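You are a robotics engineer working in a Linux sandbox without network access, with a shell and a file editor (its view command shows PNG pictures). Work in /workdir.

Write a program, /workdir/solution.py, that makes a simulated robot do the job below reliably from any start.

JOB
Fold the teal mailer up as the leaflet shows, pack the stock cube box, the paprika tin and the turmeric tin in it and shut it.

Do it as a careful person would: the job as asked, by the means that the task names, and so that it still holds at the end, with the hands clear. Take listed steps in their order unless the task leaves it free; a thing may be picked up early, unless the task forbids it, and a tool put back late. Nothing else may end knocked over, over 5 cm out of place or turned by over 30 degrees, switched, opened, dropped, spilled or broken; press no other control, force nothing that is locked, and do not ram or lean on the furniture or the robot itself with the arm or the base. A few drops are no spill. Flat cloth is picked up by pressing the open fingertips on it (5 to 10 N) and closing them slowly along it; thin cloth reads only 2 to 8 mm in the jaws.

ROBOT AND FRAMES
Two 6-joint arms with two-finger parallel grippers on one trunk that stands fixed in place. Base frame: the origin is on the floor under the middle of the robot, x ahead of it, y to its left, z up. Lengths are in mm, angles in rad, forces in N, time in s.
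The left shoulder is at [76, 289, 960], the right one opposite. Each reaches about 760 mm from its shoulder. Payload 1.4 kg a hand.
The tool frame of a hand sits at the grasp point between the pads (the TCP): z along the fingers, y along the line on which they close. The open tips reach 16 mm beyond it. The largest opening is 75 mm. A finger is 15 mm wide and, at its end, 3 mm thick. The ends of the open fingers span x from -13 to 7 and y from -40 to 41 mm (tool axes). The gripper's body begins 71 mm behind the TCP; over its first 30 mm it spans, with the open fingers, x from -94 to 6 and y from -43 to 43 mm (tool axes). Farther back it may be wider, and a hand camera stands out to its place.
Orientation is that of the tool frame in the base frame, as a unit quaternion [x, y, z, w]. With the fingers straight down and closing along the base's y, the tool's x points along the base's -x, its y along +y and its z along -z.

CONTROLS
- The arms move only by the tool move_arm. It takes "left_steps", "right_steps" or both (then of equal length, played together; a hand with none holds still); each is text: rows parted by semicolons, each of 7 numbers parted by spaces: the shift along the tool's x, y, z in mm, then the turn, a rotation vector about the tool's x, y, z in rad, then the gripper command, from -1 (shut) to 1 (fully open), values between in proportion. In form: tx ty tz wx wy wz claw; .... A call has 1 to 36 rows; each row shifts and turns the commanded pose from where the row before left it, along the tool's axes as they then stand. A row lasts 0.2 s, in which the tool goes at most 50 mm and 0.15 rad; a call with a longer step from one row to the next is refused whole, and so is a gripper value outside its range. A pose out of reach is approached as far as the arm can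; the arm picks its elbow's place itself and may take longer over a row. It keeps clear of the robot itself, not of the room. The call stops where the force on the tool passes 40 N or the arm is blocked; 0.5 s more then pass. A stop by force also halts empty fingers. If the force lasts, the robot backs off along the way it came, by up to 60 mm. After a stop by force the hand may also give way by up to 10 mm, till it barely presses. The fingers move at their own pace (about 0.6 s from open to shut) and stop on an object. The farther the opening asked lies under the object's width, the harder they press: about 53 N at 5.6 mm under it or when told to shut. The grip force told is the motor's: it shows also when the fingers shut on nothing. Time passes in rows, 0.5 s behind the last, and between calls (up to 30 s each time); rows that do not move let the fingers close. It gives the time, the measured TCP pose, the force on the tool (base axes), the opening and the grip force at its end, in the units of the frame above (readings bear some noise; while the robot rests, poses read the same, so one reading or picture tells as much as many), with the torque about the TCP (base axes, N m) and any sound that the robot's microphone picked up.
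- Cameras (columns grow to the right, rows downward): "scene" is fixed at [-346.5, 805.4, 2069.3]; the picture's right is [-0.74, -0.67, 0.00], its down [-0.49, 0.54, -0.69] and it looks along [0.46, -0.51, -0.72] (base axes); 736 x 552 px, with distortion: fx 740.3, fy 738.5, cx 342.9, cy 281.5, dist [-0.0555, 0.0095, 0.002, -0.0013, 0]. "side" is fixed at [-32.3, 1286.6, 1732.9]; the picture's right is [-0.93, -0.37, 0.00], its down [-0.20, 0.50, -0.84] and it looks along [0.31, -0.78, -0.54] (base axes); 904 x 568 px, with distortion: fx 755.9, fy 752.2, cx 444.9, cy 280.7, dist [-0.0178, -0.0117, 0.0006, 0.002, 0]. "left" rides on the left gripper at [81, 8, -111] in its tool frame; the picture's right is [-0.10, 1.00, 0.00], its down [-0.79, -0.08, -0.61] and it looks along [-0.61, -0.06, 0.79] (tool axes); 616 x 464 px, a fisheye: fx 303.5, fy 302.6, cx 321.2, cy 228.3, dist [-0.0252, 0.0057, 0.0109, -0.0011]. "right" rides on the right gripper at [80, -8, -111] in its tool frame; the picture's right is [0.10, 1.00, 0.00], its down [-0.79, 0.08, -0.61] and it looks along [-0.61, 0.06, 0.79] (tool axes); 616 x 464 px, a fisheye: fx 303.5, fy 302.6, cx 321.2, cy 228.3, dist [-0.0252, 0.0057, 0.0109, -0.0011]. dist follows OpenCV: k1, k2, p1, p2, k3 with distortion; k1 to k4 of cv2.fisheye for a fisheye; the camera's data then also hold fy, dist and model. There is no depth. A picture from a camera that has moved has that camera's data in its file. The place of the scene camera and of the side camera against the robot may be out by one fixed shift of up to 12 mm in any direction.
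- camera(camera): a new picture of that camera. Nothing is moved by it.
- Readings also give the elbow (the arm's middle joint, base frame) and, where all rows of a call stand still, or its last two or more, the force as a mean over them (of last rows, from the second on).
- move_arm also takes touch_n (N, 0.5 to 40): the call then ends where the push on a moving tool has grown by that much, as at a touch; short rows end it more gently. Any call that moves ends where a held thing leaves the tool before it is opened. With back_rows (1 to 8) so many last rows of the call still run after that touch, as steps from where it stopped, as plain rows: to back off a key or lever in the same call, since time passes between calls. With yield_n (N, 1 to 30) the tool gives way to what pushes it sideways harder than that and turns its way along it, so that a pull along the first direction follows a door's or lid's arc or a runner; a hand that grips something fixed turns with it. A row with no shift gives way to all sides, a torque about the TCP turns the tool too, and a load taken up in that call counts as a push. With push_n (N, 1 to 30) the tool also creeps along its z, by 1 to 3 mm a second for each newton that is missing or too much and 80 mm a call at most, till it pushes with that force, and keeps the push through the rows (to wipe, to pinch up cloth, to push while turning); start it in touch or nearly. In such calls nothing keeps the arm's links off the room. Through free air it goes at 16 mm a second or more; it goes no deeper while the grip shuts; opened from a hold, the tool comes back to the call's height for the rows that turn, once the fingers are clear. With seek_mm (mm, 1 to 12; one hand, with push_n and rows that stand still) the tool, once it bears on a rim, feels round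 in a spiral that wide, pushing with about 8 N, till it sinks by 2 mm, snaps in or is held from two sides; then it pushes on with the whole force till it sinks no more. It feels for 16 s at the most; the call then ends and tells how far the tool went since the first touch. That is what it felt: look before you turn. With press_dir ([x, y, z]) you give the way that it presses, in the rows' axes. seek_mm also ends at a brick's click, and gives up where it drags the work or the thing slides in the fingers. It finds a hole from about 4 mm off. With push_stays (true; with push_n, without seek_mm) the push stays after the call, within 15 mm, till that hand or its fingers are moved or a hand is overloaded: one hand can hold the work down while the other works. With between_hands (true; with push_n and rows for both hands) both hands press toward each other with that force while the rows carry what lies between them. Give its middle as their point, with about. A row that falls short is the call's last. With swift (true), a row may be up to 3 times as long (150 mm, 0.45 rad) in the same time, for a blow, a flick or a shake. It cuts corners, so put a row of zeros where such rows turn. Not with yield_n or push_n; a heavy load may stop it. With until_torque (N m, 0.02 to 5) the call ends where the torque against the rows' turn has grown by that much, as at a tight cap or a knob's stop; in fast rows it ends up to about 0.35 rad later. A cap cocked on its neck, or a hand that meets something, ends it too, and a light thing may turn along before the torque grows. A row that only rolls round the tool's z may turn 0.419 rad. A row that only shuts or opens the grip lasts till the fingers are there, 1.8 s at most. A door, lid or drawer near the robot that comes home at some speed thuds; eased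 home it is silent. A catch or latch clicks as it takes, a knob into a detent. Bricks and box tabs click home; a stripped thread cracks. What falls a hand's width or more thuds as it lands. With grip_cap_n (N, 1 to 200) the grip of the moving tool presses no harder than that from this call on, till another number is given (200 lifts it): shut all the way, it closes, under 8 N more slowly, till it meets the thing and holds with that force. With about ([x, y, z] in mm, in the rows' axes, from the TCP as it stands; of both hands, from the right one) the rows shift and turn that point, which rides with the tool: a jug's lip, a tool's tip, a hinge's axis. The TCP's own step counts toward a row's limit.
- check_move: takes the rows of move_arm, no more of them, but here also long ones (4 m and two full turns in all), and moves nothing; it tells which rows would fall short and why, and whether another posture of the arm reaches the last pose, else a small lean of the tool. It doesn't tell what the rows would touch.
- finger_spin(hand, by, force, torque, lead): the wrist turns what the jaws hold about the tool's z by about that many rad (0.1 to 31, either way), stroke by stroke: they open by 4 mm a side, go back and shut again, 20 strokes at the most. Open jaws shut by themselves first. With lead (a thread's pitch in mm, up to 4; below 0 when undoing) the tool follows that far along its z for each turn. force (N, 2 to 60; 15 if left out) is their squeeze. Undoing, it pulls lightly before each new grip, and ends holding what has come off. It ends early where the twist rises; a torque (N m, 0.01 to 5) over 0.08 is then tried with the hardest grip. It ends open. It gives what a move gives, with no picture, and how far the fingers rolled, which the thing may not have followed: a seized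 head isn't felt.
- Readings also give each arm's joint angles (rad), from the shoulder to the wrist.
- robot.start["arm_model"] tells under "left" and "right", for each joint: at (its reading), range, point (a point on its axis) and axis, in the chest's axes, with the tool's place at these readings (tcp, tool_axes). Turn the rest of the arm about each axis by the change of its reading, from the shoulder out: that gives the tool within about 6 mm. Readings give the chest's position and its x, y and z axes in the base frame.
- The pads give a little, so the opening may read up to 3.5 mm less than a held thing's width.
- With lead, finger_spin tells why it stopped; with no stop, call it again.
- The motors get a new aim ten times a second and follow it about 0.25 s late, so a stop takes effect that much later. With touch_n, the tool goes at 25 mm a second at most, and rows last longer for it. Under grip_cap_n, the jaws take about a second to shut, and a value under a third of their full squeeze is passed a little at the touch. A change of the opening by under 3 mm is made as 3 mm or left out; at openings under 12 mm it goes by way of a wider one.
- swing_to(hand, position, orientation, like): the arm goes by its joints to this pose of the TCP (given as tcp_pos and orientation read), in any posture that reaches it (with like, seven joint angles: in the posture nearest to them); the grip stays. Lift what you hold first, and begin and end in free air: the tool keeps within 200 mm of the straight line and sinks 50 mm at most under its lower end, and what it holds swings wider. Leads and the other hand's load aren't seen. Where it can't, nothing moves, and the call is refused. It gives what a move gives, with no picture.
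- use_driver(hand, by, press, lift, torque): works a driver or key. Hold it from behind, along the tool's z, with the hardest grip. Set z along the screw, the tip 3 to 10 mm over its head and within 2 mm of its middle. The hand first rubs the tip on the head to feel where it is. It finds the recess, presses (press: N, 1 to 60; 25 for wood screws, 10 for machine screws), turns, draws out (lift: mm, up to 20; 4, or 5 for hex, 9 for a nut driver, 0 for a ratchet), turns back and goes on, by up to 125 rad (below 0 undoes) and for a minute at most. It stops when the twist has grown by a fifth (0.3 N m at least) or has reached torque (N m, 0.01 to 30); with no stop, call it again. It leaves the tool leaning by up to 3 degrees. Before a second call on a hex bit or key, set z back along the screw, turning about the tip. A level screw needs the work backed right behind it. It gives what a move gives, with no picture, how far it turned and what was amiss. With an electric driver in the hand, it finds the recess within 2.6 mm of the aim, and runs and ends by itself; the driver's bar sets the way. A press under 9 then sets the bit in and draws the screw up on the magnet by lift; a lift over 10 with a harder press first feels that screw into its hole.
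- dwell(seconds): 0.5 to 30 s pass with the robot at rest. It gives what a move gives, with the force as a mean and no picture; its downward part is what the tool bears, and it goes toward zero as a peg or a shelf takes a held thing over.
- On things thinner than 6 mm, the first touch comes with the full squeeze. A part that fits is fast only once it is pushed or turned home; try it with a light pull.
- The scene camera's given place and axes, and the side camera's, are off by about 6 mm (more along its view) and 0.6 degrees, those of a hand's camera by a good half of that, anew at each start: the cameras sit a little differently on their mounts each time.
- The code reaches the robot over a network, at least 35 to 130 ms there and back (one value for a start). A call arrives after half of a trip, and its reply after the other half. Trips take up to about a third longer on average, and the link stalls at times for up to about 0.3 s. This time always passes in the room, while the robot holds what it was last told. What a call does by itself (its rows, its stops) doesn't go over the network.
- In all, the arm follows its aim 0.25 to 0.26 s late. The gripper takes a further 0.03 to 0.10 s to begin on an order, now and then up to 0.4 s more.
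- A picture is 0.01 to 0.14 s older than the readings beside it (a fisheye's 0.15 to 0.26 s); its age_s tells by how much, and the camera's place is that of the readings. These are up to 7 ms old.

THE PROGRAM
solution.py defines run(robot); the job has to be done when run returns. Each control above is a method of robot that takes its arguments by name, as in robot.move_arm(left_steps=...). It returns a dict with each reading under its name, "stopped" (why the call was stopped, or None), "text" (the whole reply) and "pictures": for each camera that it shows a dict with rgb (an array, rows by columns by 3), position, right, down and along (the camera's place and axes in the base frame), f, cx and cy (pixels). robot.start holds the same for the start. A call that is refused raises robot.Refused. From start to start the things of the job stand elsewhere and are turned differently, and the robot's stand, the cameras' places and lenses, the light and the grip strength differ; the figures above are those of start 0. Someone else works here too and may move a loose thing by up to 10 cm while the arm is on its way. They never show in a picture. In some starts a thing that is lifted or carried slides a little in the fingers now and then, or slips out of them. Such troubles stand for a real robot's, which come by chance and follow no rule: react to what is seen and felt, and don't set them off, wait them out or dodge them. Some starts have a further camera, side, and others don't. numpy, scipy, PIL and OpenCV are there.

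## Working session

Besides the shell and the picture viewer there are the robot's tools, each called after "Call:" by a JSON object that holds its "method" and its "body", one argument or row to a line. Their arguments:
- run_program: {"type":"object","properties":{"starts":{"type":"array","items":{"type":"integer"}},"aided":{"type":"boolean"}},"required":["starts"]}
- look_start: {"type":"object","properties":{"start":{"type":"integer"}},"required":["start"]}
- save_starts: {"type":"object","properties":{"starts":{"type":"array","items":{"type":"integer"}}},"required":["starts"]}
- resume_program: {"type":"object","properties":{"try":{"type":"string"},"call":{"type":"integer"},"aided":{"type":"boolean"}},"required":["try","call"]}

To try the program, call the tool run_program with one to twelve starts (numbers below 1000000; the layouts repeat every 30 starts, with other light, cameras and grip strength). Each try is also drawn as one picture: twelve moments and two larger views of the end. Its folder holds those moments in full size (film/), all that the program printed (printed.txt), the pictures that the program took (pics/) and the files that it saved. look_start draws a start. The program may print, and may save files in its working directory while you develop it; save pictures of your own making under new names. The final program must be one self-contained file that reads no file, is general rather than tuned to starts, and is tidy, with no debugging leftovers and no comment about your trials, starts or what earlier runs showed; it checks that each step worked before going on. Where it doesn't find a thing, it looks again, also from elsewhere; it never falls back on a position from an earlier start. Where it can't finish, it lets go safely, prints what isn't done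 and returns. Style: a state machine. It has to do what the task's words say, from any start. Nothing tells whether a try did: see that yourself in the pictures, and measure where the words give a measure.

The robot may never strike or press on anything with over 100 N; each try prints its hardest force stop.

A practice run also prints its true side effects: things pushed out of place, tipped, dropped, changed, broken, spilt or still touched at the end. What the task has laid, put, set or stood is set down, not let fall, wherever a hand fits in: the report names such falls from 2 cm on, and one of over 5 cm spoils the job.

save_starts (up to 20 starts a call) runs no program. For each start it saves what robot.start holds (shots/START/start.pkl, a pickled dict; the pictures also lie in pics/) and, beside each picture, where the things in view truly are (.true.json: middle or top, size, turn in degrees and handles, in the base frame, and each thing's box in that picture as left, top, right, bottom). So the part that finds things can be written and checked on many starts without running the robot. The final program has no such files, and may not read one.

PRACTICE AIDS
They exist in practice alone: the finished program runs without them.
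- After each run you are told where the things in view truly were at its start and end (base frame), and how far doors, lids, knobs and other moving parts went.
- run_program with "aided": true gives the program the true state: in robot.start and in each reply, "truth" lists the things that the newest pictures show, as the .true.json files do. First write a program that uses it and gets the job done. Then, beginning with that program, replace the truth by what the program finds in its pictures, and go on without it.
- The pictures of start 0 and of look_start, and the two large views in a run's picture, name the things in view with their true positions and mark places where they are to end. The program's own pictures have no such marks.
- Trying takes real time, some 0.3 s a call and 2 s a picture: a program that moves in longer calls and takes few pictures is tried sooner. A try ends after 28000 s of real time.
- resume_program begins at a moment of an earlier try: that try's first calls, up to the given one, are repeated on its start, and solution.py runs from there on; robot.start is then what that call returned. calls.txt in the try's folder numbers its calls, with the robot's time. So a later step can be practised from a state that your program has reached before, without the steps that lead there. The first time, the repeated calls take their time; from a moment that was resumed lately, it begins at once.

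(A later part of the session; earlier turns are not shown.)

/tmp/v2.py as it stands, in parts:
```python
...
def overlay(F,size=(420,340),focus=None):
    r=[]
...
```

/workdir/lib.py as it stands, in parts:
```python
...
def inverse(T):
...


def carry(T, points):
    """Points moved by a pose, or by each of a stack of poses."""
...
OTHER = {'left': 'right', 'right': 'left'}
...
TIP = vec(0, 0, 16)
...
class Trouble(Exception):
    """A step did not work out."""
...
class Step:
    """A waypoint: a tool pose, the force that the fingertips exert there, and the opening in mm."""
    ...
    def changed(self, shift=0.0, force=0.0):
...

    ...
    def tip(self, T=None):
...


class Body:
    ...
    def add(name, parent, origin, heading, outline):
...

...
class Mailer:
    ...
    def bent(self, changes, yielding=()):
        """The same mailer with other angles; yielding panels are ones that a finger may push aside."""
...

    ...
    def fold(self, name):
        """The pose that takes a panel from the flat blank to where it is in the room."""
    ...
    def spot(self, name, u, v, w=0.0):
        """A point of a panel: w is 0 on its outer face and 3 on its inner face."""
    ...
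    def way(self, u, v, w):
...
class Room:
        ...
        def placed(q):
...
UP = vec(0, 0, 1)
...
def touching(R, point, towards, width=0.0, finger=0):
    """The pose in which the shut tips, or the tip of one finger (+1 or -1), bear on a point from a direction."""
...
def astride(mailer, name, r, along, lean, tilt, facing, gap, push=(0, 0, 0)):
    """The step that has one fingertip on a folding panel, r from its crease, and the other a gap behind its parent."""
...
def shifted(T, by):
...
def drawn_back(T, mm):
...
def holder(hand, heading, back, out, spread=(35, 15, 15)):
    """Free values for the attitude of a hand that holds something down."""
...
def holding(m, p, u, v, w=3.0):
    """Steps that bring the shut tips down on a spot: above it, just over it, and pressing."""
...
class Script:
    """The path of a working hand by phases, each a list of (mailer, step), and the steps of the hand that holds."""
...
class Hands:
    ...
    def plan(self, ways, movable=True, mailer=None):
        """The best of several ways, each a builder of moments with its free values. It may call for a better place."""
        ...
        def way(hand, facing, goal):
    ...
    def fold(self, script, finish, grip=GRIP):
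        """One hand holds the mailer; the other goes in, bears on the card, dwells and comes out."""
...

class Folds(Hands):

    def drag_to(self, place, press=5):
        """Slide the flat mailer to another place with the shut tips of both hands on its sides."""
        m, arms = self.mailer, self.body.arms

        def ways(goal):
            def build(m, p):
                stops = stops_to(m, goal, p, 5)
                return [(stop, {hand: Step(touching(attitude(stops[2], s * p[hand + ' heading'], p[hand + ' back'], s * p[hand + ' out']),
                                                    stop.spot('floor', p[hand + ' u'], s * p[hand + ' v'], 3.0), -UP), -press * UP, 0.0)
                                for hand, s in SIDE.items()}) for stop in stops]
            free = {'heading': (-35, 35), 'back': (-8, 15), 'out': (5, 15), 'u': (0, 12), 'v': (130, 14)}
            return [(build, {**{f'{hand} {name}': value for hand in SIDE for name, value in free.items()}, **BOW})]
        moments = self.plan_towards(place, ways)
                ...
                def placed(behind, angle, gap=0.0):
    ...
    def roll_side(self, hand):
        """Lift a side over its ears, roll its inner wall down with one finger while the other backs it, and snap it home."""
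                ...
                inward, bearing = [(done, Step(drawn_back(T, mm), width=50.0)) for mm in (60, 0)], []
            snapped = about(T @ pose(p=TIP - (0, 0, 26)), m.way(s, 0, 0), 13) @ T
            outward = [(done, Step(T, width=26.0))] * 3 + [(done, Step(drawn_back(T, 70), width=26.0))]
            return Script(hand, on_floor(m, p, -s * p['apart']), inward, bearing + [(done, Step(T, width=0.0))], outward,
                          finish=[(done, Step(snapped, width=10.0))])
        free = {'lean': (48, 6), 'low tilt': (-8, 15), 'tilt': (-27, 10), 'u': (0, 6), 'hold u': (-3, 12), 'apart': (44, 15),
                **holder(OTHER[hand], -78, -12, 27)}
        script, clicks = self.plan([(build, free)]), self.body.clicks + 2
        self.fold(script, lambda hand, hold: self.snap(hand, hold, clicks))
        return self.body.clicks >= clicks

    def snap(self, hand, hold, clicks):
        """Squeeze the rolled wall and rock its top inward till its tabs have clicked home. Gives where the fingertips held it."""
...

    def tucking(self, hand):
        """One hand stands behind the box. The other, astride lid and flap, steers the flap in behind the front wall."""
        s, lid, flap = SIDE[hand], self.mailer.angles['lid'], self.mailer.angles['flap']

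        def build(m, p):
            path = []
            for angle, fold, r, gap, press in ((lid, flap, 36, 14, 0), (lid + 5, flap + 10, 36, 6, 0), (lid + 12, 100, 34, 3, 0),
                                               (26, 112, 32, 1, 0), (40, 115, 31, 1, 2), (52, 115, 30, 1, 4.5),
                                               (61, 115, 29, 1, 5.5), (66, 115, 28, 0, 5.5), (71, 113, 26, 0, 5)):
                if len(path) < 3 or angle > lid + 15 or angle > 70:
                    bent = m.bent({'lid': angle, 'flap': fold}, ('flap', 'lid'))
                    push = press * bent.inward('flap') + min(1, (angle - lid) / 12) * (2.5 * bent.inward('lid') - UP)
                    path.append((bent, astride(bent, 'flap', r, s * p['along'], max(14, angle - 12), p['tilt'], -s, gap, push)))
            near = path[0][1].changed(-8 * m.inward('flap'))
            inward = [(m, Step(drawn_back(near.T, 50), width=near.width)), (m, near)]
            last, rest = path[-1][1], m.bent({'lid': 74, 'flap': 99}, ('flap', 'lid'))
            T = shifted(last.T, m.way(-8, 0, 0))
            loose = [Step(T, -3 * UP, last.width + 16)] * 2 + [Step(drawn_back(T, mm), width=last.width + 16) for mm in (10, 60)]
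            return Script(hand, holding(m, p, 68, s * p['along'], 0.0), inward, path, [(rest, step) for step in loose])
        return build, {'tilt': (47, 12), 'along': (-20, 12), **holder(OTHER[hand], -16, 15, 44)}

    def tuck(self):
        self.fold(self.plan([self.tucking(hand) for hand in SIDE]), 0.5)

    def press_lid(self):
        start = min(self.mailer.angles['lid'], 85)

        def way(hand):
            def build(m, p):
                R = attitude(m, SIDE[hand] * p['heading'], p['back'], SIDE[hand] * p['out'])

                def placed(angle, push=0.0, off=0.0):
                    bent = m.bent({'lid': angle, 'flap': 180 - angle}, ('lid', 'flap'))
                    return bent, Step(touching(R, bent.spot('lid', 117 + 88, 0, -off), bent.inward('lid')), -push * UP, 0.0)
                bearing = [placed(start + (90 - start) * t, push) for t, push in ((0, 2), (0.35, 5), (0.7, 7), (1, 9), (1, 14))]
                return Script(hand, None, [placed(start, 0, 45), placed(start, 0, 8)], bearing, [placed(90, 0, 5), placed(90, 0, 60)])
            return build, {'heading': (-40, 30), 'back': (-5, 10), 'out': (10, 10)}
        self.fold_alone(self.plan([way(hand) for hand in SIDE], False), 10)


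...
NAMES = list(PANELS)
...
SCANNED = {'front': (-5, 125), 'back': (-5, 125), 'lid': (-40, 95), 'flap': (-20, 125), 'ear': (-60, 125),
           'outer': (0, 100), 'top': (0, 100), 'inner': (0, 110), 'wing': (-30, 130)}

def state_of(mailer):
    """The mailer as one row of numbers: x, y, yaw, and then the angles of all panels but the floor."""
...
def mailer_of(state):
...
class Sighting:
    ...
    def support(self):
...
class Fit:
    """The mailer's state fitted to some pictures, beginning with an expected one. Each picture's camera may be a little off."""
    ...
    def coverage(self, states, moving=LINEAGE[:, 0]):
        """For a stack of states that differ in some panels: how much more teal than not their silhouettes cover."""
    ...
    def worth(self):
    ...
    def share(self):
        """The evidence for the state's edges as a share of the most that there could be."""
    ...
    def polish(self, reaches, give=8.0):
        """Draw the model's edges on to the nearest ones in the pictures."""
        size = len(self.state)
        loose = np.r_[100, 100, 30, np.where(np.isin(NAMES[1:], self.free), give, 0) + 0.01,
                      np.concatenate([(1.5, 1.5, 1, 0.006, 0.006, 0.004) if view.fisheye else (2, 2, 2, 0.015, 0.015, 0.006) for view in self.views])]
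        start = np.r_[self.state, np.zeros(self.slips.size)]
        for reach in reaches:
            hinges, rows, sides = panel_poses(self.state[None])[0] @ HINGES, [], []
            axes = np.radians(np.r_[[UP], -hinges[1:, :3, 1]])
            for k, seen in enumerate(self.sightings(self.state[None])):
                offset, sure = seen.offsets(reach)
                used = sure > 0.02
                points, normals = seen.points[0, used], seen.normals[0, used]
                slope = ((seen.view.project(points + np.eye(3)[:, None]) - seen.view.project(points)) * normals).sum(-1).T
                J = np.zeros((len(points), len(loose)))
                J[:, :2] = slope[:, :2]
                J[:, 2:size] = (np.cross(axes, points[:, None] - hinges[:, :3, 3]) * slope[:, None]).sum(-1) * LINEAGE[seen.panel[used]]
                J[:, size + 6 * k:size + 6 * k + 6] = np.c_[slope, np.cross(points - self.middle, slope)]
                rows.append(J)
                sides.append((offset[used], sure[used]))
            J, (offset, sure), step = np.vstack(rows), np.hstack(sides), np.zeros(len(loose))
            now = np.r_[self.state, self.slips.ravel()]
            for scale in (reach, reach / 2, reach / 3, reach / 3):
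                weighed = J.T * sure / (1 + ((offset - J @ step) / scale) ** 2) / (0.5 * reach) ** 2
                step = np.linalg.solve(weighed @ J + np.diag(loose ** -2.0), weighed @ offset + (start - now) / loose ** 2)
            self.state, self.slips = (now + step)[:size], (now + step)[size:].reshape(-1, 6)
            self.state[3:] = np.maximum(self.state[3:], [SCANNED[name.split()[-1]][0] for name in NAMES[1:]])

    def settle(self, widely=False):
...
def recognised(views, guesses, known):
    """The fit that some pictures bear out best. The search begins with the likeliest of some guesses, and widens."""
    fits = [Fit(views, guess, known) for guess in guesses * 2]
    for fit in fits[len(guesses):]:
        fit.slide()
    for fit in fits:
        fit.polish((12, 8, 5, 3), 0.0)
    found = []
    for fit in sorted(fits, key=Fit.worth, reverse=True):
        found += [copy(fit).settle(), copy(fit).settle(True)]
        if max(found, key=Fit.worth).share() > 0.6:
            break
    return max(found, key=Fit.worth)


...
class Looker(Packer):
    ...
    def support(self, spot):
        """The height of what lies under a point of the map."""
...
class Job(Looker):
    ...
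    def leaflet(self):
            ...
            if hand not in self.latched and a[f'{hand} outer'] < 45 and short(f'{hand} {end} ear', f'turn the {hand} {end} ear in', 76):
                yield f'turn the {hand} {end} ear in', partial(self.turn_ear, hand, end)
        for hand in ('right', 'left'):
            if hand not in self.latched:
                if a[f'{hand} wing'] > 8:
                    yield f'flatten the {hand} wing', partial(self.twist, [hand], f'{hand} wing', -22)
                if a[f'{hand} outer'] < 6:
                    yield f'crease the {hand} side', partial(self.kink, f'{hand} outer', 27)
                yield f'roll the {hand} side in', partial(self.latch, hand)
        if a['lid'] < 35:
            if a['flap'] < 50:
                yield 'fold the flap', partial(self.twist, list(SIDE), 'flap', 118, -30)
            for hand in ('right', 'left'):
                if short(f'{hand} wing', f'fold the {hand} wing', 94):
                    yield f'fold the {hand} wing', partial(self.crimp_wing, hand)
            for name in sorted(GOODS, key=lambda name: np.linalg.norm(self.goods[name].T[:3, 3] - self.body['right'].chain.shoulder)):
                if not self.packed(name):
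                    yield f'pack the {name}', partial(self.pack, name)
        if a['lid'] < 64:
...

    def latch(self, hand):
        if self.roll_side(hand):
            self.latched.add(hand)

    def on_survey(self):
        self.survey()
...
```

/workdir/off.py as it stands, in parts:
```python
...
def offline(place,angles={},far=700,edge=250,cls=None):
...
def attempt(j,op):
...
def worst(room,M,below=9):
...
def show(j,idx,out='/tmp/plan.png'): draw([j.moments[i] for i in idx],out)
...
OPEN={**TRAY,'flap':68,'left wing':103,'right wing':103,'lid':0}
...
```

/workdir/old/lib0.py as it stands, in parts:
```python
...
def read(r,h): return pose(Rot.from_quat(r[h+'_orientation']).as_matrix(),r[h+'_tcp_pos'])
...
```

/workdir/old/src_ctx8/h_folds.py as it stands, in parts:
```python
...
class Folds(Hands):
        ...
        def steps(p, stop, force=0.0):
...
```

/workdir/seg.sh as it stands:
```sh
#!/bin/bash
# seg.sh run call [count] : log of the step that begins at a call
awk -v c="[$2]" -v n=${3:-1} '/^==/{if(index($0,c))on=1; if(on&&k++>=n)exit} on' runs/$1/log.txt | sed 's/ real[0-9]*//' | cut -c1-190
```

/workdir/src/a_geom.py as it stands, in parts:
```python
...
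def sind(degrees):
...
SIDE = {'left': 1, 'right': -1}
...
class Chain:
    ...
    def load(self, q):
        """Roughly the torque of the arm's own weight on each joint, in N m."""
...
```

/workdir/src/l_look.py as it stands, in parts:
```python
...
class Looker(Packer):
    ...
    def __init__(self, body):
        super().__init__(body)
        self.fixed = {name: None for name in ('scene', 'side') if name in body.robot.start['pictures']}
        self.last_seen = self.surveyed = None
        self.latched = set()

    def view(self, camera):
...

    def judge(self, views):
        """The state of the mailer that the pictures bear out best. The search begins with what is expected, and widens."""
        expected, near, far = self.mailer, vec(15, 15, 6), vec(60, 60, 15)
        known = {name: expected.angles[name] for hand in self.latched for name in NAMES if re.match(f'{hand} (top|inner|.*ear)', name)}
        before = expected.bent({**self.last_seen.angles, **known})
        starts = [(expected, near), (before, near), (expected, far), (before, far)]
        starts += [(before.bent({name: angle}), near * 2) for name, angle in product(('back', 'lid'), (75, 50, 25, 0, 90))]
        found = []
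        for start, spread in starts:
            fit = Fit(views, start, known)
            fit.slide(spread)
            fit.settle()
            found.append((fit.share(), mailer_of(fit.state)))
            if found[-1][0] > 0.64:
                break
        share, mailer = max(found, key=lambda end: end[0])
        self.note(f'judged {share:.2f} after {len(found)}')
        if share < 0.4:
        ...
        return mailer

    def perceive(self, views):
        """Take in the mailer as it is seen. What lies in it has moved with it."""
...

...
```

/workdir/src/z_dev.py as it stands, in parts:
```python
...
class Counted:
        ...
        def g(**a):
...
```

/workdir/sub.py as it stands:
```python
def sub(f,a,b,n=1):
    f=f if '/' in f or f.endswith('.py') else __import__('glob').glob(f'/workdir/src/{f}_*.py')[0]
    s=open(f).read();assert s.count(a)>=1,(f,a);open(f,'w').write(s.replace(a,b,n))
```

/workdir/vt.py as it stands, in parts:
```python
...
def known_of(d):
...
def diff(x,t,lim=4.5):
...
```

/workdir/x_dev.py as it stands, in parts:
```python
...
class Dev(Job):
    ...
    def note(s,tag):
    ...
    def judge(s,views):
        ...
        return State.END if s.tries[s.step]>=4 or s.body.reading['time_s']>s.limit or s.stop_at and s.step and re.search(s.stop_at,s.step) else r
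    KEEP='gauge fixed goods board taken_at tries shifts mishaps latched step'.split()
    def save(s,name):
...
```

```bash
cd /workdir; cat > /tmp/d2.py <<'E'
import sys;A=sys.argv[1:];sys.argv=sys.argv[:1]
exec(open('/tmp/v2.py').read().split("if __name__")[0])
exec(open('/workdir/vt.py').read().split("if __name__")[0])
d=load('/workdir/runs/'+A[0]);k=known_of(d);g=d['guess'].bent(k);F=recognised(d['views'],[g,g.bent({**d['seen'][1],**k})],k);t=state_of(d['true'])
G=Fit(d['views'],d['true'],NAMES);G.polish((10,6,4,3,3))
for X in F,G: print(X.worth(),X.coverage(X.state[None]),X.share(),diff(X.state,t))
save([overlay(X,(400,340),d['true']) for X in (F,G)])
E
python /tmp/d2.py 098_start65/rec_0482.pkl
```

```text
1833.8619738302848 [1533.2] 0.6786043531532832 (0.5,-1.1,-0.4) eRF:94/87 tR:104/23
1819.875196113952 [1537.8] 0.7367233958272235 (0.2,-0.8,-0.5) 
```

View /tmp/v.png

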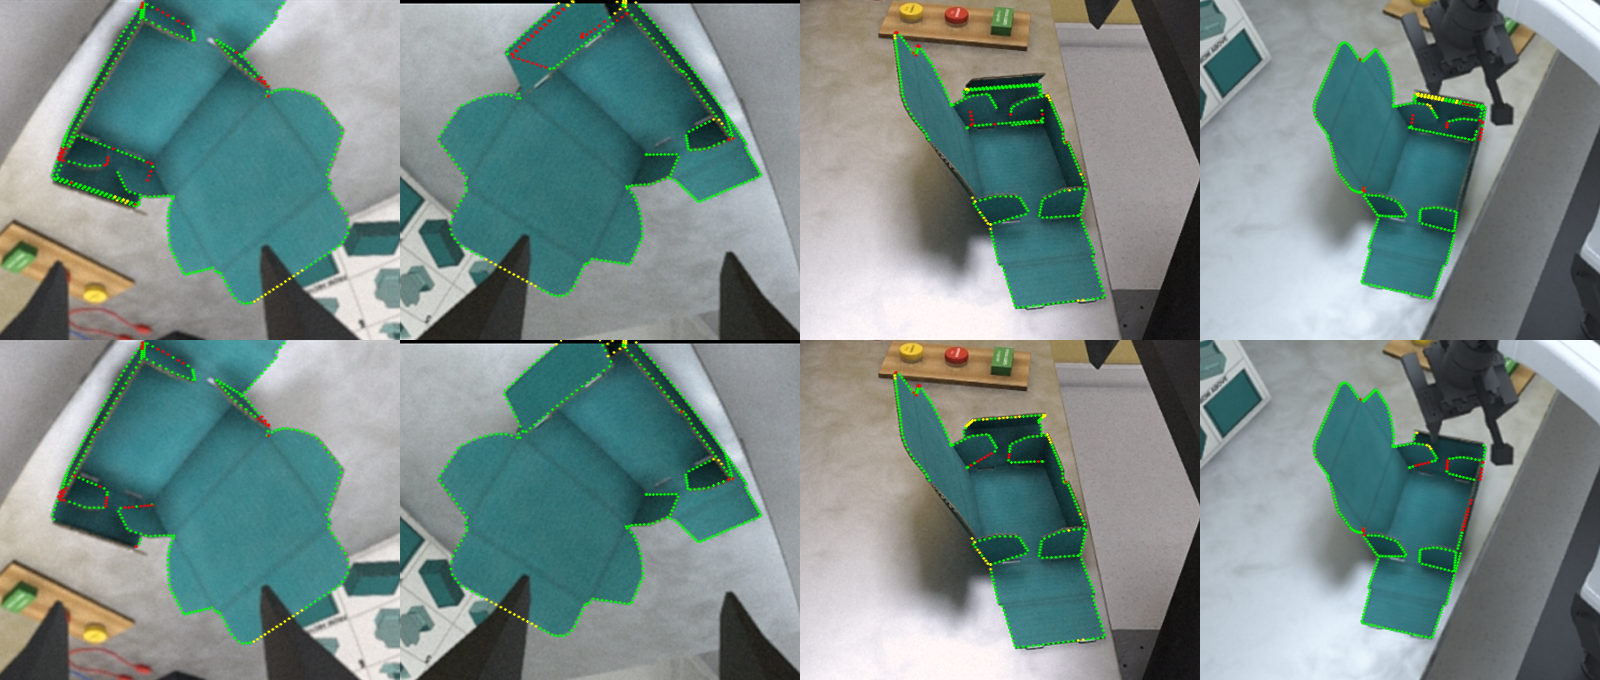

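```bash
cd /workdir; python - <<'E'
from sub import sub
sub('k','''                found.append((k, (*point, 1.5), (*along, 0), crease))''','''                if 'top' not in NAMES[k]:
                    found.append((k, (*point, 1.5), (*along, 0), crease))''')
sub('k','''    def support(self):
        strength''','''    def support(self, doubt=0.4):
        strength''')
sub('k',"(best ** 2 / (1 + best ** 2) - 0.4 - 0.6","(best ** 2 / (1 + best ** 2) - doubt - 0.6")
sub('k',"edges = sum(each.support().sum(1)","edges = sum(each.support(0.55).sum(1)")
E
cat src/[a-y]_*.py > lib.py; export OMP_NUM_THREADS=1; ls -d runs/098*/ runs/088*/ runs/085*/ | while read d; do echo -n "$d $(ls $d | grep -c rec_) "; done; echo; (FREE=1 python vt.py '098_start65/rec_04*' '098_start65/rec_05*' 098_start68 098_start70 > /tmp/a.txt 2>&1 &  FREE=1 python vt.py 098_start63 098_start72 098_start75 > /tmp/b.txt 2>&1; wait); cat /tmp/a.txt /tmp/b.txt | grep -E ':|mean|mad|0\.[0-6][0-9] \(' | cut -c1-150
```

```text
runs/085_start0/ 55 runs/085_start13/ 53 runs/085_start14/ 7 runs/085_start20/ 9 runs/085_start26/ 40 runs/085_start4/ 0 runs/088_start32/ 17 runs/088_start34/ 13 runs/088_start37/ 31 runs/088_start39/ 11 runs/088_start43/ 18 runs/088_start44/ 19 runs/088_start46/ 11 runs/088_start50/ 13 runs/088_start52/ 17 runs/088_start56/ 17 runs/098_start63/ 26 runs/098_start64/ 7 runs/098_start65/ 20 runs/098_start66/ 23 runs/098_start68/ 41 runs/098_start70/ 29 runs/098_start72/ 23 runs/098_start75/ 2 runs/098_start76/ 7 runs/098_start77/ 0 runs/098_start78/ 10 runs/098_start79/ 8 
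098_65_0440 crease right s 2.5s 0.80 (-0.7,0.7,0.0) iR:6/-0
098_65_0502 crease right s 3.4s 0.74 (-0.2,0.2,-0.2) eRF:92/87 tR:28/23 iR:53/58
098_65_0522 crease right s 3.4s 0.75 (0.2,-0.0,-0.1) tR:28/23 iR:53/58
098_65_0542 crease right s 3.5s 0.74 (-0.2,-0.2,-0.2) tR:28/23 iR:53/58
098_68_0148 set back wall 2.3s 0.69 (-0.2,0.0,-0.3) 
098_68_0180 set back wall 3.5s 0.80 (0.6,-0.1,0.4) eRB:-31/-1
098_68_0771 fold left wing 2.8s 0.73 (-1.5,0.8,-0.1) oL:99/90
098_68_0796 pack turmeric  2.6s 0.73 (-2.2,-0.2,-0.2) oL:99/90
098_68_0821 pack paprika t 2.5s 0.73 (-1.6,-0.4,-0.4) oL:99/90
098_68_0851 pack stock cub 2.6s 0.73 (-1.6,-0.1,-0.2) oL:99/90
098_68_0883 tuck flap in 3.1s 0.75 (-1.1,0.7,-0.3) oL:99/90
098_68_0897 pack stock cub 2.7s 0.63 (-1.7,0.3,-0.2) oL:99/90 oR:99/90
098_68_0920 pack stock cub 2.3s 0.63 (-1.8,-0.1,-0.4) oL:99/90
098_68_0943 pack stock cub 2.3s 0.62 (-1.8,0.8,-0.4) oL:100/90 wL:87/96
098_68_0954 fold left wing 2.3s 0.64 (-1.3,-0.2,-0.2) oL:100/90 wL:89/96
098_68_0981 tuck flap in 14.4s 0.60 (-1.2,-0.0,-0.3) oL:100/90 wL:89/96
098_70_0717 tuck flap in 14.7s 0.59 (1.5,1.2,0.1) F:96/89 oL:99/90 oR:99/90
098_70_0746 tuck flap in 12.3s 0.53 (1.3,0.7,0.0) oL:99/90 oR:99/90 wR:88/94
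098_70_0775 tuck flap in 9.8s 0.56 (1.0,-0.0,-0.2) oL:100/90 oR:100/90 wR:89/94
098_70_0804 tuck flap in 14.2s 0.60 (1.2,0.6,-0.0) oL:100/90 oR:100/90 wL:90/97 wR:88/94
mean [-0.2 -0.  -0.2 -1.   0.2 -0.5  1.4 -0.9 -2.4 -0.6 -6.3  0.  -0.1  0.3 -1.3  1.5  3.1 -0.  -0.2]
mad [1.4 0.5 0.3 0.4 0.5 1.1 1.2 1.9 3.1 1.4 3.8 0.4 0.1 1.5 2.3 1.  1.1 0.7 0.7]
098_63_0370 crease right s 2.3s 0.78 (1.9,-1.0,-0.5) iR:6/-0
098_63_0531 fold flap 1.8s 0.70 (1.1,-0.5,-0.3) oL:100/90
098_63_0546 fold right win 1.8s 0.70 (0.2,-0.1,-0.3) oL:99/90
098_63_0576 fold right win 1.8s 0.70 (0.6,0.2,-0.2) oL:100/90
098_63_0605 fold left wing 1.9s 0.72 (1.2,-1.3,-0.1) oL:100/90
098_63_0628 pack turmeric  2.0s 0.73 (1.3,-0.6,0.0) oL:100/90
098_63_0649 pack paprika t 2.0s 0.73 (1.3,-0.9,-0.1) oL:100/90
098_63_0672 pack stock cub 2.4s 0.74 (1.0,-1.2,-0.1) oL:100/90
098_63_0699 tuck flap in 3.9s 0.65 (0.8,-0.8,-0.1) flap:92/101 oL:100/90 wL:92/102
098_63_0719 press lid shut 4.3s 0.71 (0.5,0.8,0.1) oL:96/90 wL:75/102 wR:74/95
098_72_0456 crease right s 3.0s 0.78 (-2.1,1.2,-0.5) iR:5/-0
098_72_0498 roll right sid 3.5s 0.77 (-1.8,0.9,-0.8) oR:25/8 tR:51/31 iR:0/19
098_72_0520 turn left fron 3.0s 0.75 (-1.7,0.1,-1.1) tR:40/31 iR:8/19
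098_72_0620 roll right sid 4.6s 0.76 (-3.8,2.1,0.1) oL:0/6 oR:34/50
mean [-0.1  0.  -0.3 -0.9  0.  -0.7  1.6 -0.2 -0.1 -0.8 -0.2  0.   0.   0.1  0.4  1.9  1.5  0.2 -0.2]
mad [1.9 1.  0.4 0.5 0.5 1.2 1.3 0.7 1.  0.8 0.7 0.  0.1 0.7 0.9 1.6 1.6 0.7 0.7]
```

```bash
cd /workdir; python - <<'E'
from sub import sub
sub('k',"'outer': (0, 100), 'top'","'outer': (0, 91), 'top'")
sub('k',"""            self.state[3:] = np.maximum(self.state[3:], [SCANNED[name.split()[-1]][0] for name in NAMES[1:]])
""","""            self.state[3:] = np.clip(self.state[3:], *np.transpose([SCANNED[name.split()[-1]] for name in NAMES[1:]]))
""")
sub('k',"key=Fit.worth).share() > 0.6:","key=Fit.worth).share() > 0.55:")
s=open('src/l_look.py').read()
a=s.index('    def judge(self');b=s.index('    def perceive')
s=s[:a]+'''    def judge(self, views):
        """The mailer as the pictures show it. It is looked for as it should be after the last step, and as it was before."""
        known = {name: self.mailer.angles[name] for hand in self.latched for name in NAMES if re.match(f'{hand} (top|inner|.*ear)', name)}
        known.update({f'{hand} {part}': 0.0 for hand in self.unrolled for part in ('top', 'inner')})
        fit = recognised(views, [self.mailer.bent(known), self.mailer.bent({**self.last_seen.angles, **known})], known)
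        self.note(f'judged {fit.share():.2f}')
        if fit.share() < 0.35:
            raise Trouble('the mailer is not to be made out')
        return mailer_of(fit.state)

'''+s[b:]
s=s.replace("        self.latched = set()\n","")
open('src/l_look.py','w').write(s)
sub('h','''class Folds(Hands):

''','''class Folds(Hands):

    def __init__(self, body):
        super().__init__(body)
        self.unrolled, self.latched = set(SIDE), set()

''')
sub('h','''        self.fold(script, lambda hand, hold: self.snap(hand, hold, clicks))
        return self.body.clicks >= clicks
''','''        self.unrolled.discard(hand)
        self.fold(script, lambda hand, hold: self.snap(hand, hold, clicks))
        if self.body.clicks >= clicks:
            self.latched.add(hand)
''')
sub('m','''    def latch(self, hand):
        if self.roll_side(hand):
            self.latched.add(hand)

''','')
sub('m','partial(self.latch, hand)','partial(self.roll_side, hand)')
sub('/workdir/x_dev.py',"mishaps latched step'","mishaps latched unrolled step'")
E
./seg.sh 098_start65 233; ./seg.sh 098_start65 316; ./seg.sh 098_start63 224
```

```text
== turn the left back ear in [233] t438
  plan 6.0 m-1.5 50 -15 21 45 -49 23 -2 42 109 -4 -9
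  confirmed 0.69 [0.5 0.8 0 ]
  1.0 lag[-6 -7 -8] P[-1 0 -0] H16 s1 B=82 eLB=-43
  2.0 lag[12 3 5] P[-3 0 -1] H14 s2 eLB=-32
  3.0 lag[5 4 2] P[-1 0 -0] H14 s1
  4.0 lag[5 -4 0] P[-1 0 0] H15 s1
  5.0 lag[1 2 -1] P[0 -1 0] H15 s1
  6.0 lag[2 0 -1] P[0 -1 -0] H16 s1
  7.0 lag[0 -1 -1] P[1 -1 -0] H15 s1
  8.0 lag[-1 0 -4] P[1 -1 -0] H14 s1
  9.0 lag[0 0 -1] P[1 -1 -1] H14 s2
  10.0 lag[-1 -2 -2] P[1 0 -1] H15 s1
  held
  judged 0.83 after 1
  SEEN (417.2,74.0,2.6) F=95 B=82 lid=1 flap=3 eLF=-42 eRF=-41 eLB=-32 eRB=-32 oL=-2 oR=-2 tL=4 tR=-2 iL=-1 iR=8 wL=24 wR=1 ERR(-6,-0,-0) iR:8/-0
== turn the right back ear in [316] t680
  plan 0.7 m3.1 49 5 18 48 -41 24 1 35 -86 -6 20
  confirmed 0.73 [2.3 0 0.1]
  1.0 lag[-17 8 -16] P[-1 0 0] H16 s0 eRB=-42
  1.6 lag[-19 7 -15] P[-4 1 -2] H13 s1 B=80 eRB=-35
  2.2 lag[-22 6 -14] P[-6 3 -4] H15 s0 B=79 eRB=-29
  2.4 lag[-21 8 -13] P[-7 2 -4] H15 s1 B=77 eRB=-23
  2.6 lag[-20 8 -14] P[-7 2 -4] H15 s1 M(410,80,1) B=76 eRB=-19
  2.8 lag[-20 8 -14] P[-7 2 -4] H14 s1 eRB=-14
  3.0 lag[-17 7 -15] P[-6 4 -4] H15 s1 B=80 eRB=-10
  3.2 lag[-7 9 -16] P[-7 4 -4] H15 s1 B=85
  4.1 lag[31 -23 -5] P[-5 5 -5] H17 s1 B=86 eRB=73
  5.1 lag[12 -1 20] P[0 1 -5] H17 s1 B=83 eRB=46
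  6.1 lag[1 7 10] P[2 1 -1] H16 s1 B=65 eRB=53
  7.0 lag[0 1 -0] P[2 2 0] H14 s1 M(410,80,2) B=54 eRB=76
  8.0 lag[-2 0 -2] P[3 1 0] H16 s0 B=52 eRB=90
  9.0 lag[0 2 -1] P[2 1 0] H15 s1 B=48 eRB=99
  10.0 lag[-2 3 2] P[2 0 -0] H15 s1 M(411,80,2) B=42 eRB=100
  10.0 lag[-2 2 1] P[2 1 0] H15 s1 B=41 eRB=101
  held B=40
  judged 0.78 after 1 eRB=56
  SEEN (420.8,74.7,1.4) F=87 B=57 lid=-2 flap=1 eLF=91 eRF=-42 eLB=82 eRB=58 oL=-1 oR=-3 tL=5 tR=-3 iL=-4 iR=9 wL=22 ERR(-1,-0,0) tL:5/0 iL:-4/0 iR:9/-0
== turn the left back ear in [224] t404
  plan 7.0 m-2.2 39 -13 29 44 -46 23 -2 45 104 -6 -3
  plan there 7.1 m-1.2 51 -19 18 46 -49 23 2 46 108 -6 -12 433 140 -8
  confirmed 0.76 [-1.8 0.5 -0.2]
  1.0 lag[2 -1 1] P[-1 0 -0] H15 s1 B=85 eLB=-11 wL=22
  2.0 lag[3 1 3] P[-2 0 0] H14 s1 eLB=4
  3.0 lag[2 1 3] P[-1 0 0] H16 s1 B=86 eLB=16
  4.0 lag[0 1 1] P[-1 0 1] H16 s1 B=87 eLB=29
  5.0 lag[-1 -1 -0] P[-1 -1 1] H14 s1 eLB=46
  6.0 lag[1 1 -1] P[-1 -1 1] H16 s1 eLB=70
  7.0 lag[3 2 -1] P[0 -2 0] H14 s1 eLB=90
  8.0 lag[1 0 -2] P[1 -1 0] H16 s2 eLB=108
  9.0 lag[-1 2 -1] P[1 -1 0] H14 s1 eLB=128
  10.0 lag[1 -1 -0] P[1 0 -0] H16 s2 B=86 eLB=145
  held
  judged 0.84 after 1 eLB=85
  SEEN (428.3,93.0,-10.1) F=95 B=87 flap=2 eLF=-40 eRF=-40 eLB=84 eRB=-32 oL=-2 oR=-2 tL=-3 tR=-1 iL=6 iR=4 wL=23 ERR(0,-0,0) iL:6/0 iR:4/-0
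```

```bash
cd /workdir; python - <<'E'
from sub import sub
sub('h','''            near = placed(start, 12)[1]
            inward = [(m, Step(drawn_back(near.T, 60), width=0.0)), (m, near)]
''','''            near = shifted(bearing[0][1].T, e * m.way(15 + 18 * sind(max(0, -start)), 0, 0) if start < 20 else -14 * m.inward(name))
            inward = [(m, Step(drawn_back(near, mm), width=0.0)) for mm in (60, 30, 0)]
''')
sub('g','''        if steps[0].width > 0 == steps[-1].width:''','''        astray = np.linalg.norm(steps[-1].tip(arm.now) - steps[-1].tip(arm.meant))
        self.note(f'entered {astray:.1f}')
        if astray > 12:
            raise Trouble(f'the {hand} hand has run into the card')
        if steps[0].width > 0 == steps[-1].width:''')
E
./seg.sh 098_start63 672 2; ./seg.sh 098_start68 851 1; ./seg.sh 098_start70 690 2
```

```text
== tuck the flap in [672] t1415
  plan 1.7 m7.1 51 -22 9 13 -44
  confirmed 0.66 [-0.4 1.8 0 ]
  1.0 lag[0 1 -0] P[0 0 0] H16 s1 w48/48 M(412,-8,-1)
  2.0 lag[5 3 -4] P[-1 0 -1] H14 s0 w42/42 lid=5 flap=69
  3.0 lag[3 4 -6] P[-2 1 -2] H14 s0 w39/39 B=91 lid=10 flap=93
  4.0 lag[1 6 -7] P[-1 1 -3] H15 s1 w33/34 lid=21 flap=110
  5.0 lag[-4 4 -8] P[1 2 -5] H16 s1 w35/35 M(413,-8,-1) lid=34 flap=116
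  5.8 lag[-4 5 -9] P[3 2 -6] H16 s2 w38/39 M(413,-8,742,-1) lid=42
  6.5 lag[-4 3 -8] P[4 2 -7] H15 s2 w42/42 M(413,-8,744,-1,t2) B=90 lid=53
  7.2 lag[-1 -2 5] P[5 2 -7] H14 s3 w46/45 M(415,-4,745,-3,t3) lid=71 flap=115
  8.2 lag[-3 -2 0] P[4 2 -6] H15 s3 w46/48 M(416,-4,748,-3,t6) lid=76
  9.0 lag[-5 -4 1] P[4 1 -5] H15 s3 w52/51 M(415,-4,744,-3,t3) flap=116
  held M(416,-4,744,-3,t3)
  judged 0.67 after 1 M(408,-4,-3) lid=72 flap=101
  SEEN (407.6,-7.8,-3.7) F=88 B=92 lid=71 flap=92 eLF=89 eRF=89 eLB=84 eRB=84 oL=96 oR=90 tL=79 tR=79 iL=101 iR=101 wL=91 wR=96 ERR(1,-1,-0) flap:92/101 eLB:84/90 eRB:84/90 oL:96/90 iR:101/9
== press the lid shut [699] t1466
  plan 0.0 m17.8 -40 -5 10
  confirmed 0.51 [0 -1.4 0.1]
  1.0 lag[3 -1 -1] P[0 0 -2] H1 s0
  2.0 lag[5 -1 3] P[0 0 -5] H1 s0 lid=81 flap=97
  3.0 lag[4 -3 11] P[1 0 -7] H0 s0 B=91 lid=92 flap=88
  4.0 lag[2 -3 3] P[1 0 -7] H0 s0
  5.0 lag[3 -3 3] P[1 -1 -12] H1 s0
  held F=90
  judged 0.74 after 1
  SEEN (407.5,-5.3,-3.6) F=89 B=92 lid=91 flap=85 eLF=89 eRF=89 eLB=84 eRB=84 oL=97 oR=89 tL=79 tR=79 iL=101 iR=101 wL=74 wR=74 ERR(1,2,0) eLB:84/90 eRB:84/90 oL:97/90 iR:101/97 wL:74/102 wR
== tuck the flap in [851] t1914
  plan 3.1 m6.3 47 -19 6 9 -48
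  confirmed 0.64 [1.8 1.2 0.1]
  1.0 lag[0 0 -0] P[0 0 0] H16 s0 w49/47 M(407,60,0)
  2.0 lag[2 1 -3] P[-1 0 -1] H15 s0 w42/42 flap=69
  3.0 lag[4 5 -6] P[-2 0 -2] H14 s1 w39/39 B=91 lid=10 flap=93
  4.0 lag[-2 5 -10] P[-1 1 -3] H14 s0 w34/34 lid=20 flap=107
  4.8 lag[-7 4 -9] P[0 1 -5] H16 s0 w34/35 lid=28 flap=120
  5.5 lag[-6 5 -2] P[2 2 -7] H13 s3 w37/38 M(407,61,0) lid=40 flap=126
  6.5 lag[-10 3 -3] P[3 2 -7] H16 s4 w40/42 M(408,61,0) lid=47 flap=132
  7.4 lag[-12 3 -5] P[3 2 -6] H15 s5 w46/46 lid=51 wR=94 flap=131
  8.1 lag[-12 2 -5] P[2 2 -6] H15 s5 w46/47 lid=54 flap=133
  8.5 lag[-11 1 -3] P[0 2 -6] H15 s5 w47/49 lid=59
  9.0 lag[-10 1 -3] P[-1 2 -6] H14 s4 w49/51 M(408,62,0) lid=64 flap=131
  9.0 lag[-9 2 -3] P[-1 2 -6] H15 s4 w49/51
  9.0 lag[-9 3 -3] P[-1 2 -6] H16 s5 w49/51
  9.0 lag[-8 2 -3] P[-2 2 -6] H15 s4 w49/51 M(408,61,0)
  9.0 lag[-8 3 -2] P[-2 2 -6] H14 s4 w49/51
  held
  judged 0.72 after 3 M(395,86,-1) lid=30 flap=74
  SEEN (393.0,92.5,0.2) F=89 B=91 lid=30 flap=75 eLF=86 eRF=85 eLB=87 eRB=83 oL=92 oR=90 tL=79 tR=79 iL=101 iR=101 wL=95 wR=94 ERR(-1,1,-0) eRF:85/90 eRB:83/90
== tuck the flap in [690] t1480
  plan 3.8 m6.0 60 -25 -14 10 43
  confirmed 0.57 [-0.6 0.7 -0.2]
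  1.0 lag[0 1 6] P[0 0 0] H15 s0 w48/49 lid=5 flap=66
  2.0 lag[1 -2 -2] P[-1 0 0] H14 s1 w45/43 flap=72
  3.0 lag[6 -6 -5] P[-2 0 -1] H15 s1 w39/39 lid=12 flap=90
  4.0 lag[-1 -6 -8] P[-1 -1 -3] H15 s0 w34/34 lid=22 flap=106
  4.9 lag[-4 -6 -7] P[0 -2 -5] H15 s0 w34/35 lid=34 wL=97 flap=118
  5.7 lag[-7 -4 -5] P[2 -2 -6] H15 s0 w37/39 M(432,74,3) lid=45 flap=121
  6.6 lag[-10 -3 -4] P[3 -2 -6] H15 s1 w41/43 lid=52 flap=126
  7.4 lag[-11 -2 -5] P[3 -2 -6] H14 s1 w46/46 M(432,73,3) lid=57
  8.1 lag[-9 -2 -2] P[2 -2 -6] H14 s1 w46/47 lid=65 flap=125
  9.0 lag[-7 -2 -1] P[1 -2 -5] H16 s1 w49/51 lid=72 flap=122
  held
  judged 0.59 after 14 M(425,44,7) tL=81 lid=38 flap=72
  SEEN (431.7,40.5,5.9) F=103 B=92 lid=37 flap=75 eLF=86 eRF=86 eLB=84 eRB=82 oL=94 oR=89 tL=79 tR=79 iL=101 iR=101 wL=97 wR=93 ERR(1,1,0) F:103/89 eLB:84/90 eRB:82/90 oL:94/90
== tuck the flap in [717] t1530
  plan 1.0 m7.9 47 -18 -12 13 45
  confirmed 0.28 [0.1 -0.8 0 ]
  1.0 lag[1 -1 4] P[0 0 0] H13 s0 w54/55 lid=42
  2.0 lag[4 3 8] P[0 0 -1] H15 s0 w50/50 lid=52 flap=77
  3.0 lag[10 -1 9] P[-1 0 -1] H14 s1 w47/48 M(428,44,6) lid=61 flap=80
  4.0 lag[4 -2 -3] P[6 0 -1] H16 s5 w45/45 M(431,45,6) F=91 B=90 iL=98 iR=97 lid=65 flap=96
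  5.0 lag[5 -3 -9] P[7 0 -2] H16 s5 w46/47 lid=67
  5.6 lag[4 -2 -8] P[7 -1 -3] H15 s6 w50/49 M(432,44,6) lid=69 flap=93
  6.0 lag[3 -2 -10] P[7 -1 -4] H16 s5 w50/51 lid=70 flap=92
  6.0 lag[3 -2 -10] P[7 -1 -5] H14 s5 w50/51 lid=71
  6.0 lag[4 -2 -10] P[7 -1 -6] H16 s6 w50/51
  6.0 lag[4 -1 -9] P[7 -1 -7] H14 s6 w50/51 B=89 lid=72 flap=91
  6.0 lag[4 -1 -8] P[7 -1 -8] H15 s5 w50/51 flap=90
  6.0 lag[4 -2 -9] P[7 -1 -8] H16 s6 w50/51
  held
  judged 0.56 after 14 M(429,33,9) lid=44 flap=73
  SEEN (435.1,29.2,8.1) F=90 B=92 lid=43 flap=74 eLF=86 eRF=86 eLB=84 eRB=82 oL=96 oR=90 tL=79 tR=79 iL=101 iR=101 wL=97 wR=94 ERR(1,1,0) eLB:84/90 eRB:82/90 oL:96/90
```

```bash
cd /workdir; python - <<'E'
from sub import sub
s=open('src/h_folds.py').read()
a=s.index('    def tucking(self');b=s.index('    def press_lid')
s=s[:a]+'''    def tucking(self, hand):
        """One hand stands behind the box. The other, astride lid and flap, steers the flap in behind the front wall and takes the lid down."""
        s, lid, flap = SIDE[hand], self.mailer.angles['lid'], self.mailer.angles['flap']
        low = np.clip(lid / 35, 0, 1)
        folding = [(lid + more * (1 - 0.8 * low), fold, r, gap + 9 * low * (more > 0), 3 * low * (more > 0), down * (1 - low))
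                   for more, fold, r, gap, down in ((0, flap, 36, 14, 0), (5, flap + 12, 36, 6, 1.5), (12, 101, 34, 3, 3.5))]
        folding += [(max(26, lid), 113, 32, 1 + 5 * low, 3 * low, 5 * (1 - low))]
        folding += [(angle, 115, r, 1, press, down) for angle, r, press, down in ((40, 31, 1, 6), (52, 30, 2, 6.5), (61, 29, 2.5, 7), (69, 26, 2.5, 7.5))
                    if angle > lid + 6]

        def build(m, p):
            path = []
            for angle, fold, r, gap, press, down in folding:
                bent = m.bent({'lid': angle, 'flap': fold}, ('flap', 'lid'))
                step = astride(bent, 'flap', r, s * p['along'], max(14, angle - 12), p['tilt'], -s, gap)
                path.append((bent, Step(step.T, m.way(press, 0, -down), step.width, s * step.width / 2)))
            for angle, lean, width, press in ((76, 66, 54, 2), (82, 78, 60, 1), (88, 90, 68, 0)):
                bent = m.bent({'lid': angle, 'flap': 183 - angle}, ('flap', 'lid'))
                R = astride(bent, 'flap', 0, 0, lean, p['tilt'], -s, 0).T[:3, :3]
                T = touching(R, bent.spot('lid', 117 + 60, s * p['along']), bent.inward('lid'), width, s)
                path.append((bent, Step(T, m.way(press, 0, -9), width, s * width / 2)))
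            near = path[0][1].changed(-8 * m.inward('flap'))
            inward = [(m, Step(drawn_back(near.T, 50), width=near.width)), (m, near)]
            outward = [(bent, Step(shifted(drawn_back(T, mm), 12 * UP), width=width)) for mm in (0, 50)]
            return Script(hand, holding(m, p, 68, s * p['along'], 0.0), inward, path, outward)
        return build, {'tilt': (47, 12), 'along': (-20, 12), **holder(OTHER[hand], -16, 15, 44)}

    def tuck(self):
        self.fold(self.plan([self.tucking(hand) for hand in SIDE]), 8)

'''+s[b:]
open('src/h_folds.py','w').write(s)
sub('m',"        if a['lid'] < 35:\n","        if not self.tries['tuck the flap in']:\n")
E
cat src/[a-y]_*.py > lib.py; cat > /tmp/t1.py <<'E'
exec(open('/workdir/off.py').read())
for A in (OPEN,{**OPEN,'lid':43,'flap':74}):
    j=offline((415,40,0),A);print(attempt(j,lambda j:j.tuck()),worst(j.room,j.moments))
    for m,st in j.moments:
        h=[k for k in st][0];s_=st[h];F=inverse(m.frame)
        print(round(m.angles['lid']),round(m.angles['flap']),h,round(s_.width),carry(F@s_.T,TIP+(0,-SIDE[h]*s_.width/2,0)),carry(F,s_.tip()))
show(j,[2,7,9,10])
E
python /tmp/t1.py; cut -c1-200 runs/098_start75/log.txt | head -40
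```

```text
   plan 2.0 m7.0 51 -22 14 11 -50
ok r:card=7@1
0 68 left 50 [ 40.1  16.3 231.2] [ 64.2  16.3 225.2]
0 68 left 50 [ 32.4 -22.3 200.4] [ 80.7 -22.3 188.4]
0 68 left 50 [ 29.4 -22.3 193. ] [ 77.7 -22.3 180.9]
5 80 left 44 [ 15.2 -22.3 182.7] [ 58.7 -22.3 175.8]
12 101 left 39 [  3.1 -22.3 164.1] [ 42.4 -22.3 162.7]
26 113 left 34 [-15.2 -22.3 142.8] [ 17.6 -22.3 149.7]
40 115 left 35 [-31.1 -22.3 122. ] [  3.5 -22.3 129.4]
52 115 left 40 [-41.1 -22.3 102.5] [ -2.4 -22.3 110.7]
61 115 left 45 [-45.9 -22.3  87.1] [ -2.  -22.3  96.4]
69 115 left 49 [-48.3 -22.3  75. ] [ -0.3 -22.3  85.2]
76 107 left 54 [-52.5 -22.3  70.6] [  0.7 -22.3  79.9]
82 101 left 60 [-61.  -22.3  69.9] [ -1.1 -22.3  74. ]
88 95 left 68 [-70.2 -22.3  70.2] [ -2.2 -22.3  67.8]
88 95 left 68 [-70.2 -22.3  82.2] [-36.2 -22.3  81. ]
88 95 left 68 [-69.1  16.3 113.9] [-35.1  16.3 112.7]
   plan 2.5 m6.3 47 -13 12 11 -49
ok r:card=6@1
43 74 left 58 [-63.1  23.1 173.2] [-34.8  23.1 179.2]
43 74 left 58 [-56.  -13.5 139.8] [  0.7 -13.5 151.9]
43 74 left 58 [-52.4 -13.5 132.7] [  4.3 -13.5 144.8]
44 86 left 62 [-50.4 -13.5 123.8] [  9.9 -13.5 136.6]
45 101 left 56 [-44.5 -13.5 115.2] [ 10.8 -13.5 127. ]
43 113 left 44 [-35.4 -13.5 116.7] [  7.5 -13.5 125.8]
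52 115 left 40 [-41.  -13.5 102.5] [ -2.3 -13.5 110.7]
61 115 left 45 [-45.8 -13.5  87. ] [ -2.  -13.5  96.4]
69 115 left 49 [-48.2 -13.5  75. ] [ -0.3 -13.5  85.2]
76 107 left 54 [-52.5 -13.5  70.4] [  0.6 -13.5  79.7]
82 101 left 60 [-61.  -13.5  69.6] [ -1.1 -13.5  73.8]
88 95 left 68 [-70.2 -13.5  69.9] [ -2.3 -13.5  67.5]
88 95 left 68 [-70.2 -13.5  81.9] [-36.2 -13.5  80.7]
88 95 left 68 [-69.   23.1 116. ] [-35.   23.1 114.8]
  calibrated [456.6 258.2 0.1] [2 2 3 3 3 2 4 2 2 3 3 4 2 2 2 2 3 1 2 4] M(459,252,0)
  judged 0.79 after 1
  SEEN (457.3,258.4,0.2) F=-1 lid=1 eRF=1 eLB=-1 oL=-1 oR=-1 tL=1 tR=1 iR=1 wR=-1 ERR(1,0,0) 
== lift the left wing [57] t91 real170
  plan 4.8 m3.9 126 38 21 186 34 4 -8 95 -41 -29
  plan there 0.3 m6.6 108 43 30 186 32 5 12 90 -43 -20 406 118 6
  plan 0.3 m10.4 -35 -8 5 0 130 -31 -17 15 -2 133 0 0
  confirmed 0.85 [-0.5 -0.9 -0.1]
  lag [-6.4 -6.4] [-7.2 -14.1] M(455,233,0)
  lag [-6.4 -3.6] [-9.2 -11.7] M(445,203,2)
  lag [-4.5 -1.8] [-8.1 -10 ] M(432,172,742,4)
  lag [-1.2 -1.2] [-6.4 -8.3] M(417,141,742,5)
  lag [-0.6 -1 ] [-6.4 -8.2] M(417,141,5)
  lag [-1 -1] [-6.4 -8.2] M(417,141,742,5)
  calibrated [416.8 147 5.8] [2 0 2 4 2 1 3 1 2 3 2 3 2 2 2 1 3 2 2 4]
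  judged 0.80 after 1
  SEEN (416.1,146.5,5.9) lid=1 flap=-2 eRF=1 eLB=1 eRB=1 tL=2 tR=1 iL=-1 iR=1 ERR(-1,-0,-0) 
== lift the left wing [126] t211 real365
  plan 0.2 m6.5 108 43 30 186 32 5 11 90 -44 -20
  plan 0.1 m11.6 24
  confirmed 0.81 [0 0.4 0 ]
  shut w55.4 M(419,144,742,6)
  lifted w44.1 M(418,143,742,6) wL=42
  TROUBLE left hand out of reach, approached as far as the arm can: row 2 (row 2: the arm would meet the other arm; short by 5.0 mm and 0.035 rad) wL=37
  TROUBLE left hand out of reach, approached as far as the arm can: row 1 (row 1: the arm would meet the other arm; short by 10.0 mm and 0.017 rad) wL=14
  TROUBLE left hand out of reach, approached as far as the arm can: row 7 (row 7: the arm would meet the other arm; short by 9.0 mm and 0.017 rad)
  TROUBLE right hand out of reach, approached as far as the arm can: row 1 (row 1: the arm would meet the other arm; short by 8.0 mm and 0.035 rad)
  TROUBLE right hand out of reach, approached as far as the arm can: row 1 (row 1: the arm would meet the other arm; short by 8.0 mm and 0.035 rad)
  TROUBLE right hand out of reach, approached as far as the arm can: row 1 (row 1: the arm would meet the other arm; short by 8.0 mm and 0.035 rad)
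  TROUBLE right hand out of reach, approached as far as the arm can: row 1 (row 1: the arm would meet the other arm; short by 8.0 mm and 0.035 rad)
  TROUBLE right hand out of reach, approached as far as the arm can: row 1 (row 1: the arm would meet the other arm; short by 8.0 mm and 0.035 rad)
```

```bash
cd /workdir; sed -n '126,146p' runs/098_start75/calls.txt | cut -c1-260; ls runs/098_start75/pics | tail -5; cat runs/098_start75/printed.txt | cut -c1-300 | head; head -3 runs/098_start75/calls.txt | cut -c1-300
```

```text
126 211.4 s camera
127 216.4 s move_arm
128 216.4 s camera
129 216.5 s camera
130 216.6 s camera
131 216.7 s camera
132 219.7 s move_arm
133 221.2 s move_arm
134 224.2 s move_arm
135 228.8 s dwell
136 229.8 s move_arm
137 231.2 s move_arm
138 232.6 s move_arm
139 233.9 s move_arm
140 235.3 s move_arm
141 236.8 s move_arm
142 238.2 s move_arm
143 239.5 s move_arm
144 240.9 s move_arm
145 242.3 s move_arm
146 244.8 s move_arm
152_right.png
153_scene.json
153_scene.png
154_side.json
154_side.png
SHORT ['left hand out of reach, approached as far as the arm can: row 2 (row 2: the arm would meet the other arm; short by 5.0 mm and 0.035 rad)']
SHORT ['left hand out of reach, approached as far as the arm can: row 4 (row 4: the arm would meet the other arm; short by 17.0 mm and 0.0 rad)']
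SHORT ['left hand out of reach, approached as far as the arm can: row 4 (row 4: the arm would meet the other arm; short by 15.0 mm and 0.0 rad)']
SHORT ['left hand out of reach, approached as far as the arm can: row 4 (row 4: the arm would meet the other arm; short by 19.0 mm and 0.017 rad)']
SHORT ['left hand out of reach, approached as far as the arm can: row 4 (row 4: the arm would meet the other arm; short by 14.0 mm and 0.017 rad)']
SHORT ['left hand out of reach, approached as far as the arm can: row 1 (row 1: the arm would meet the other arm; short by 10.0 mm and 0.017 rad)']
SHORT ['left hand out of reach, approached as far as the arm can: row 4 (row 4: the arm would meet the other arm; short by 18.0 mm and 0.017 rad)']
SHORT ['left hand out of reach, approached as far as the arm can: row 4 (row 4: the arm would meet the other arm; short by 14.0 mm and 0.0 rad)']
SHORT ['left hand out of reach, approached as far as the arm can: row 4 (row 4: the arm would meet the other arm; short by 19.0 mm and 0.017 rad)']
SHORT ['left hand out of reach, approached as far as the arm can: row 4 (row 4: the arm would meet the other arm; short by 15.0 mm and 0.0 rad)']
1 2.6 s move_arm
2 2.7 s camera
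3 2.8 s camera
```

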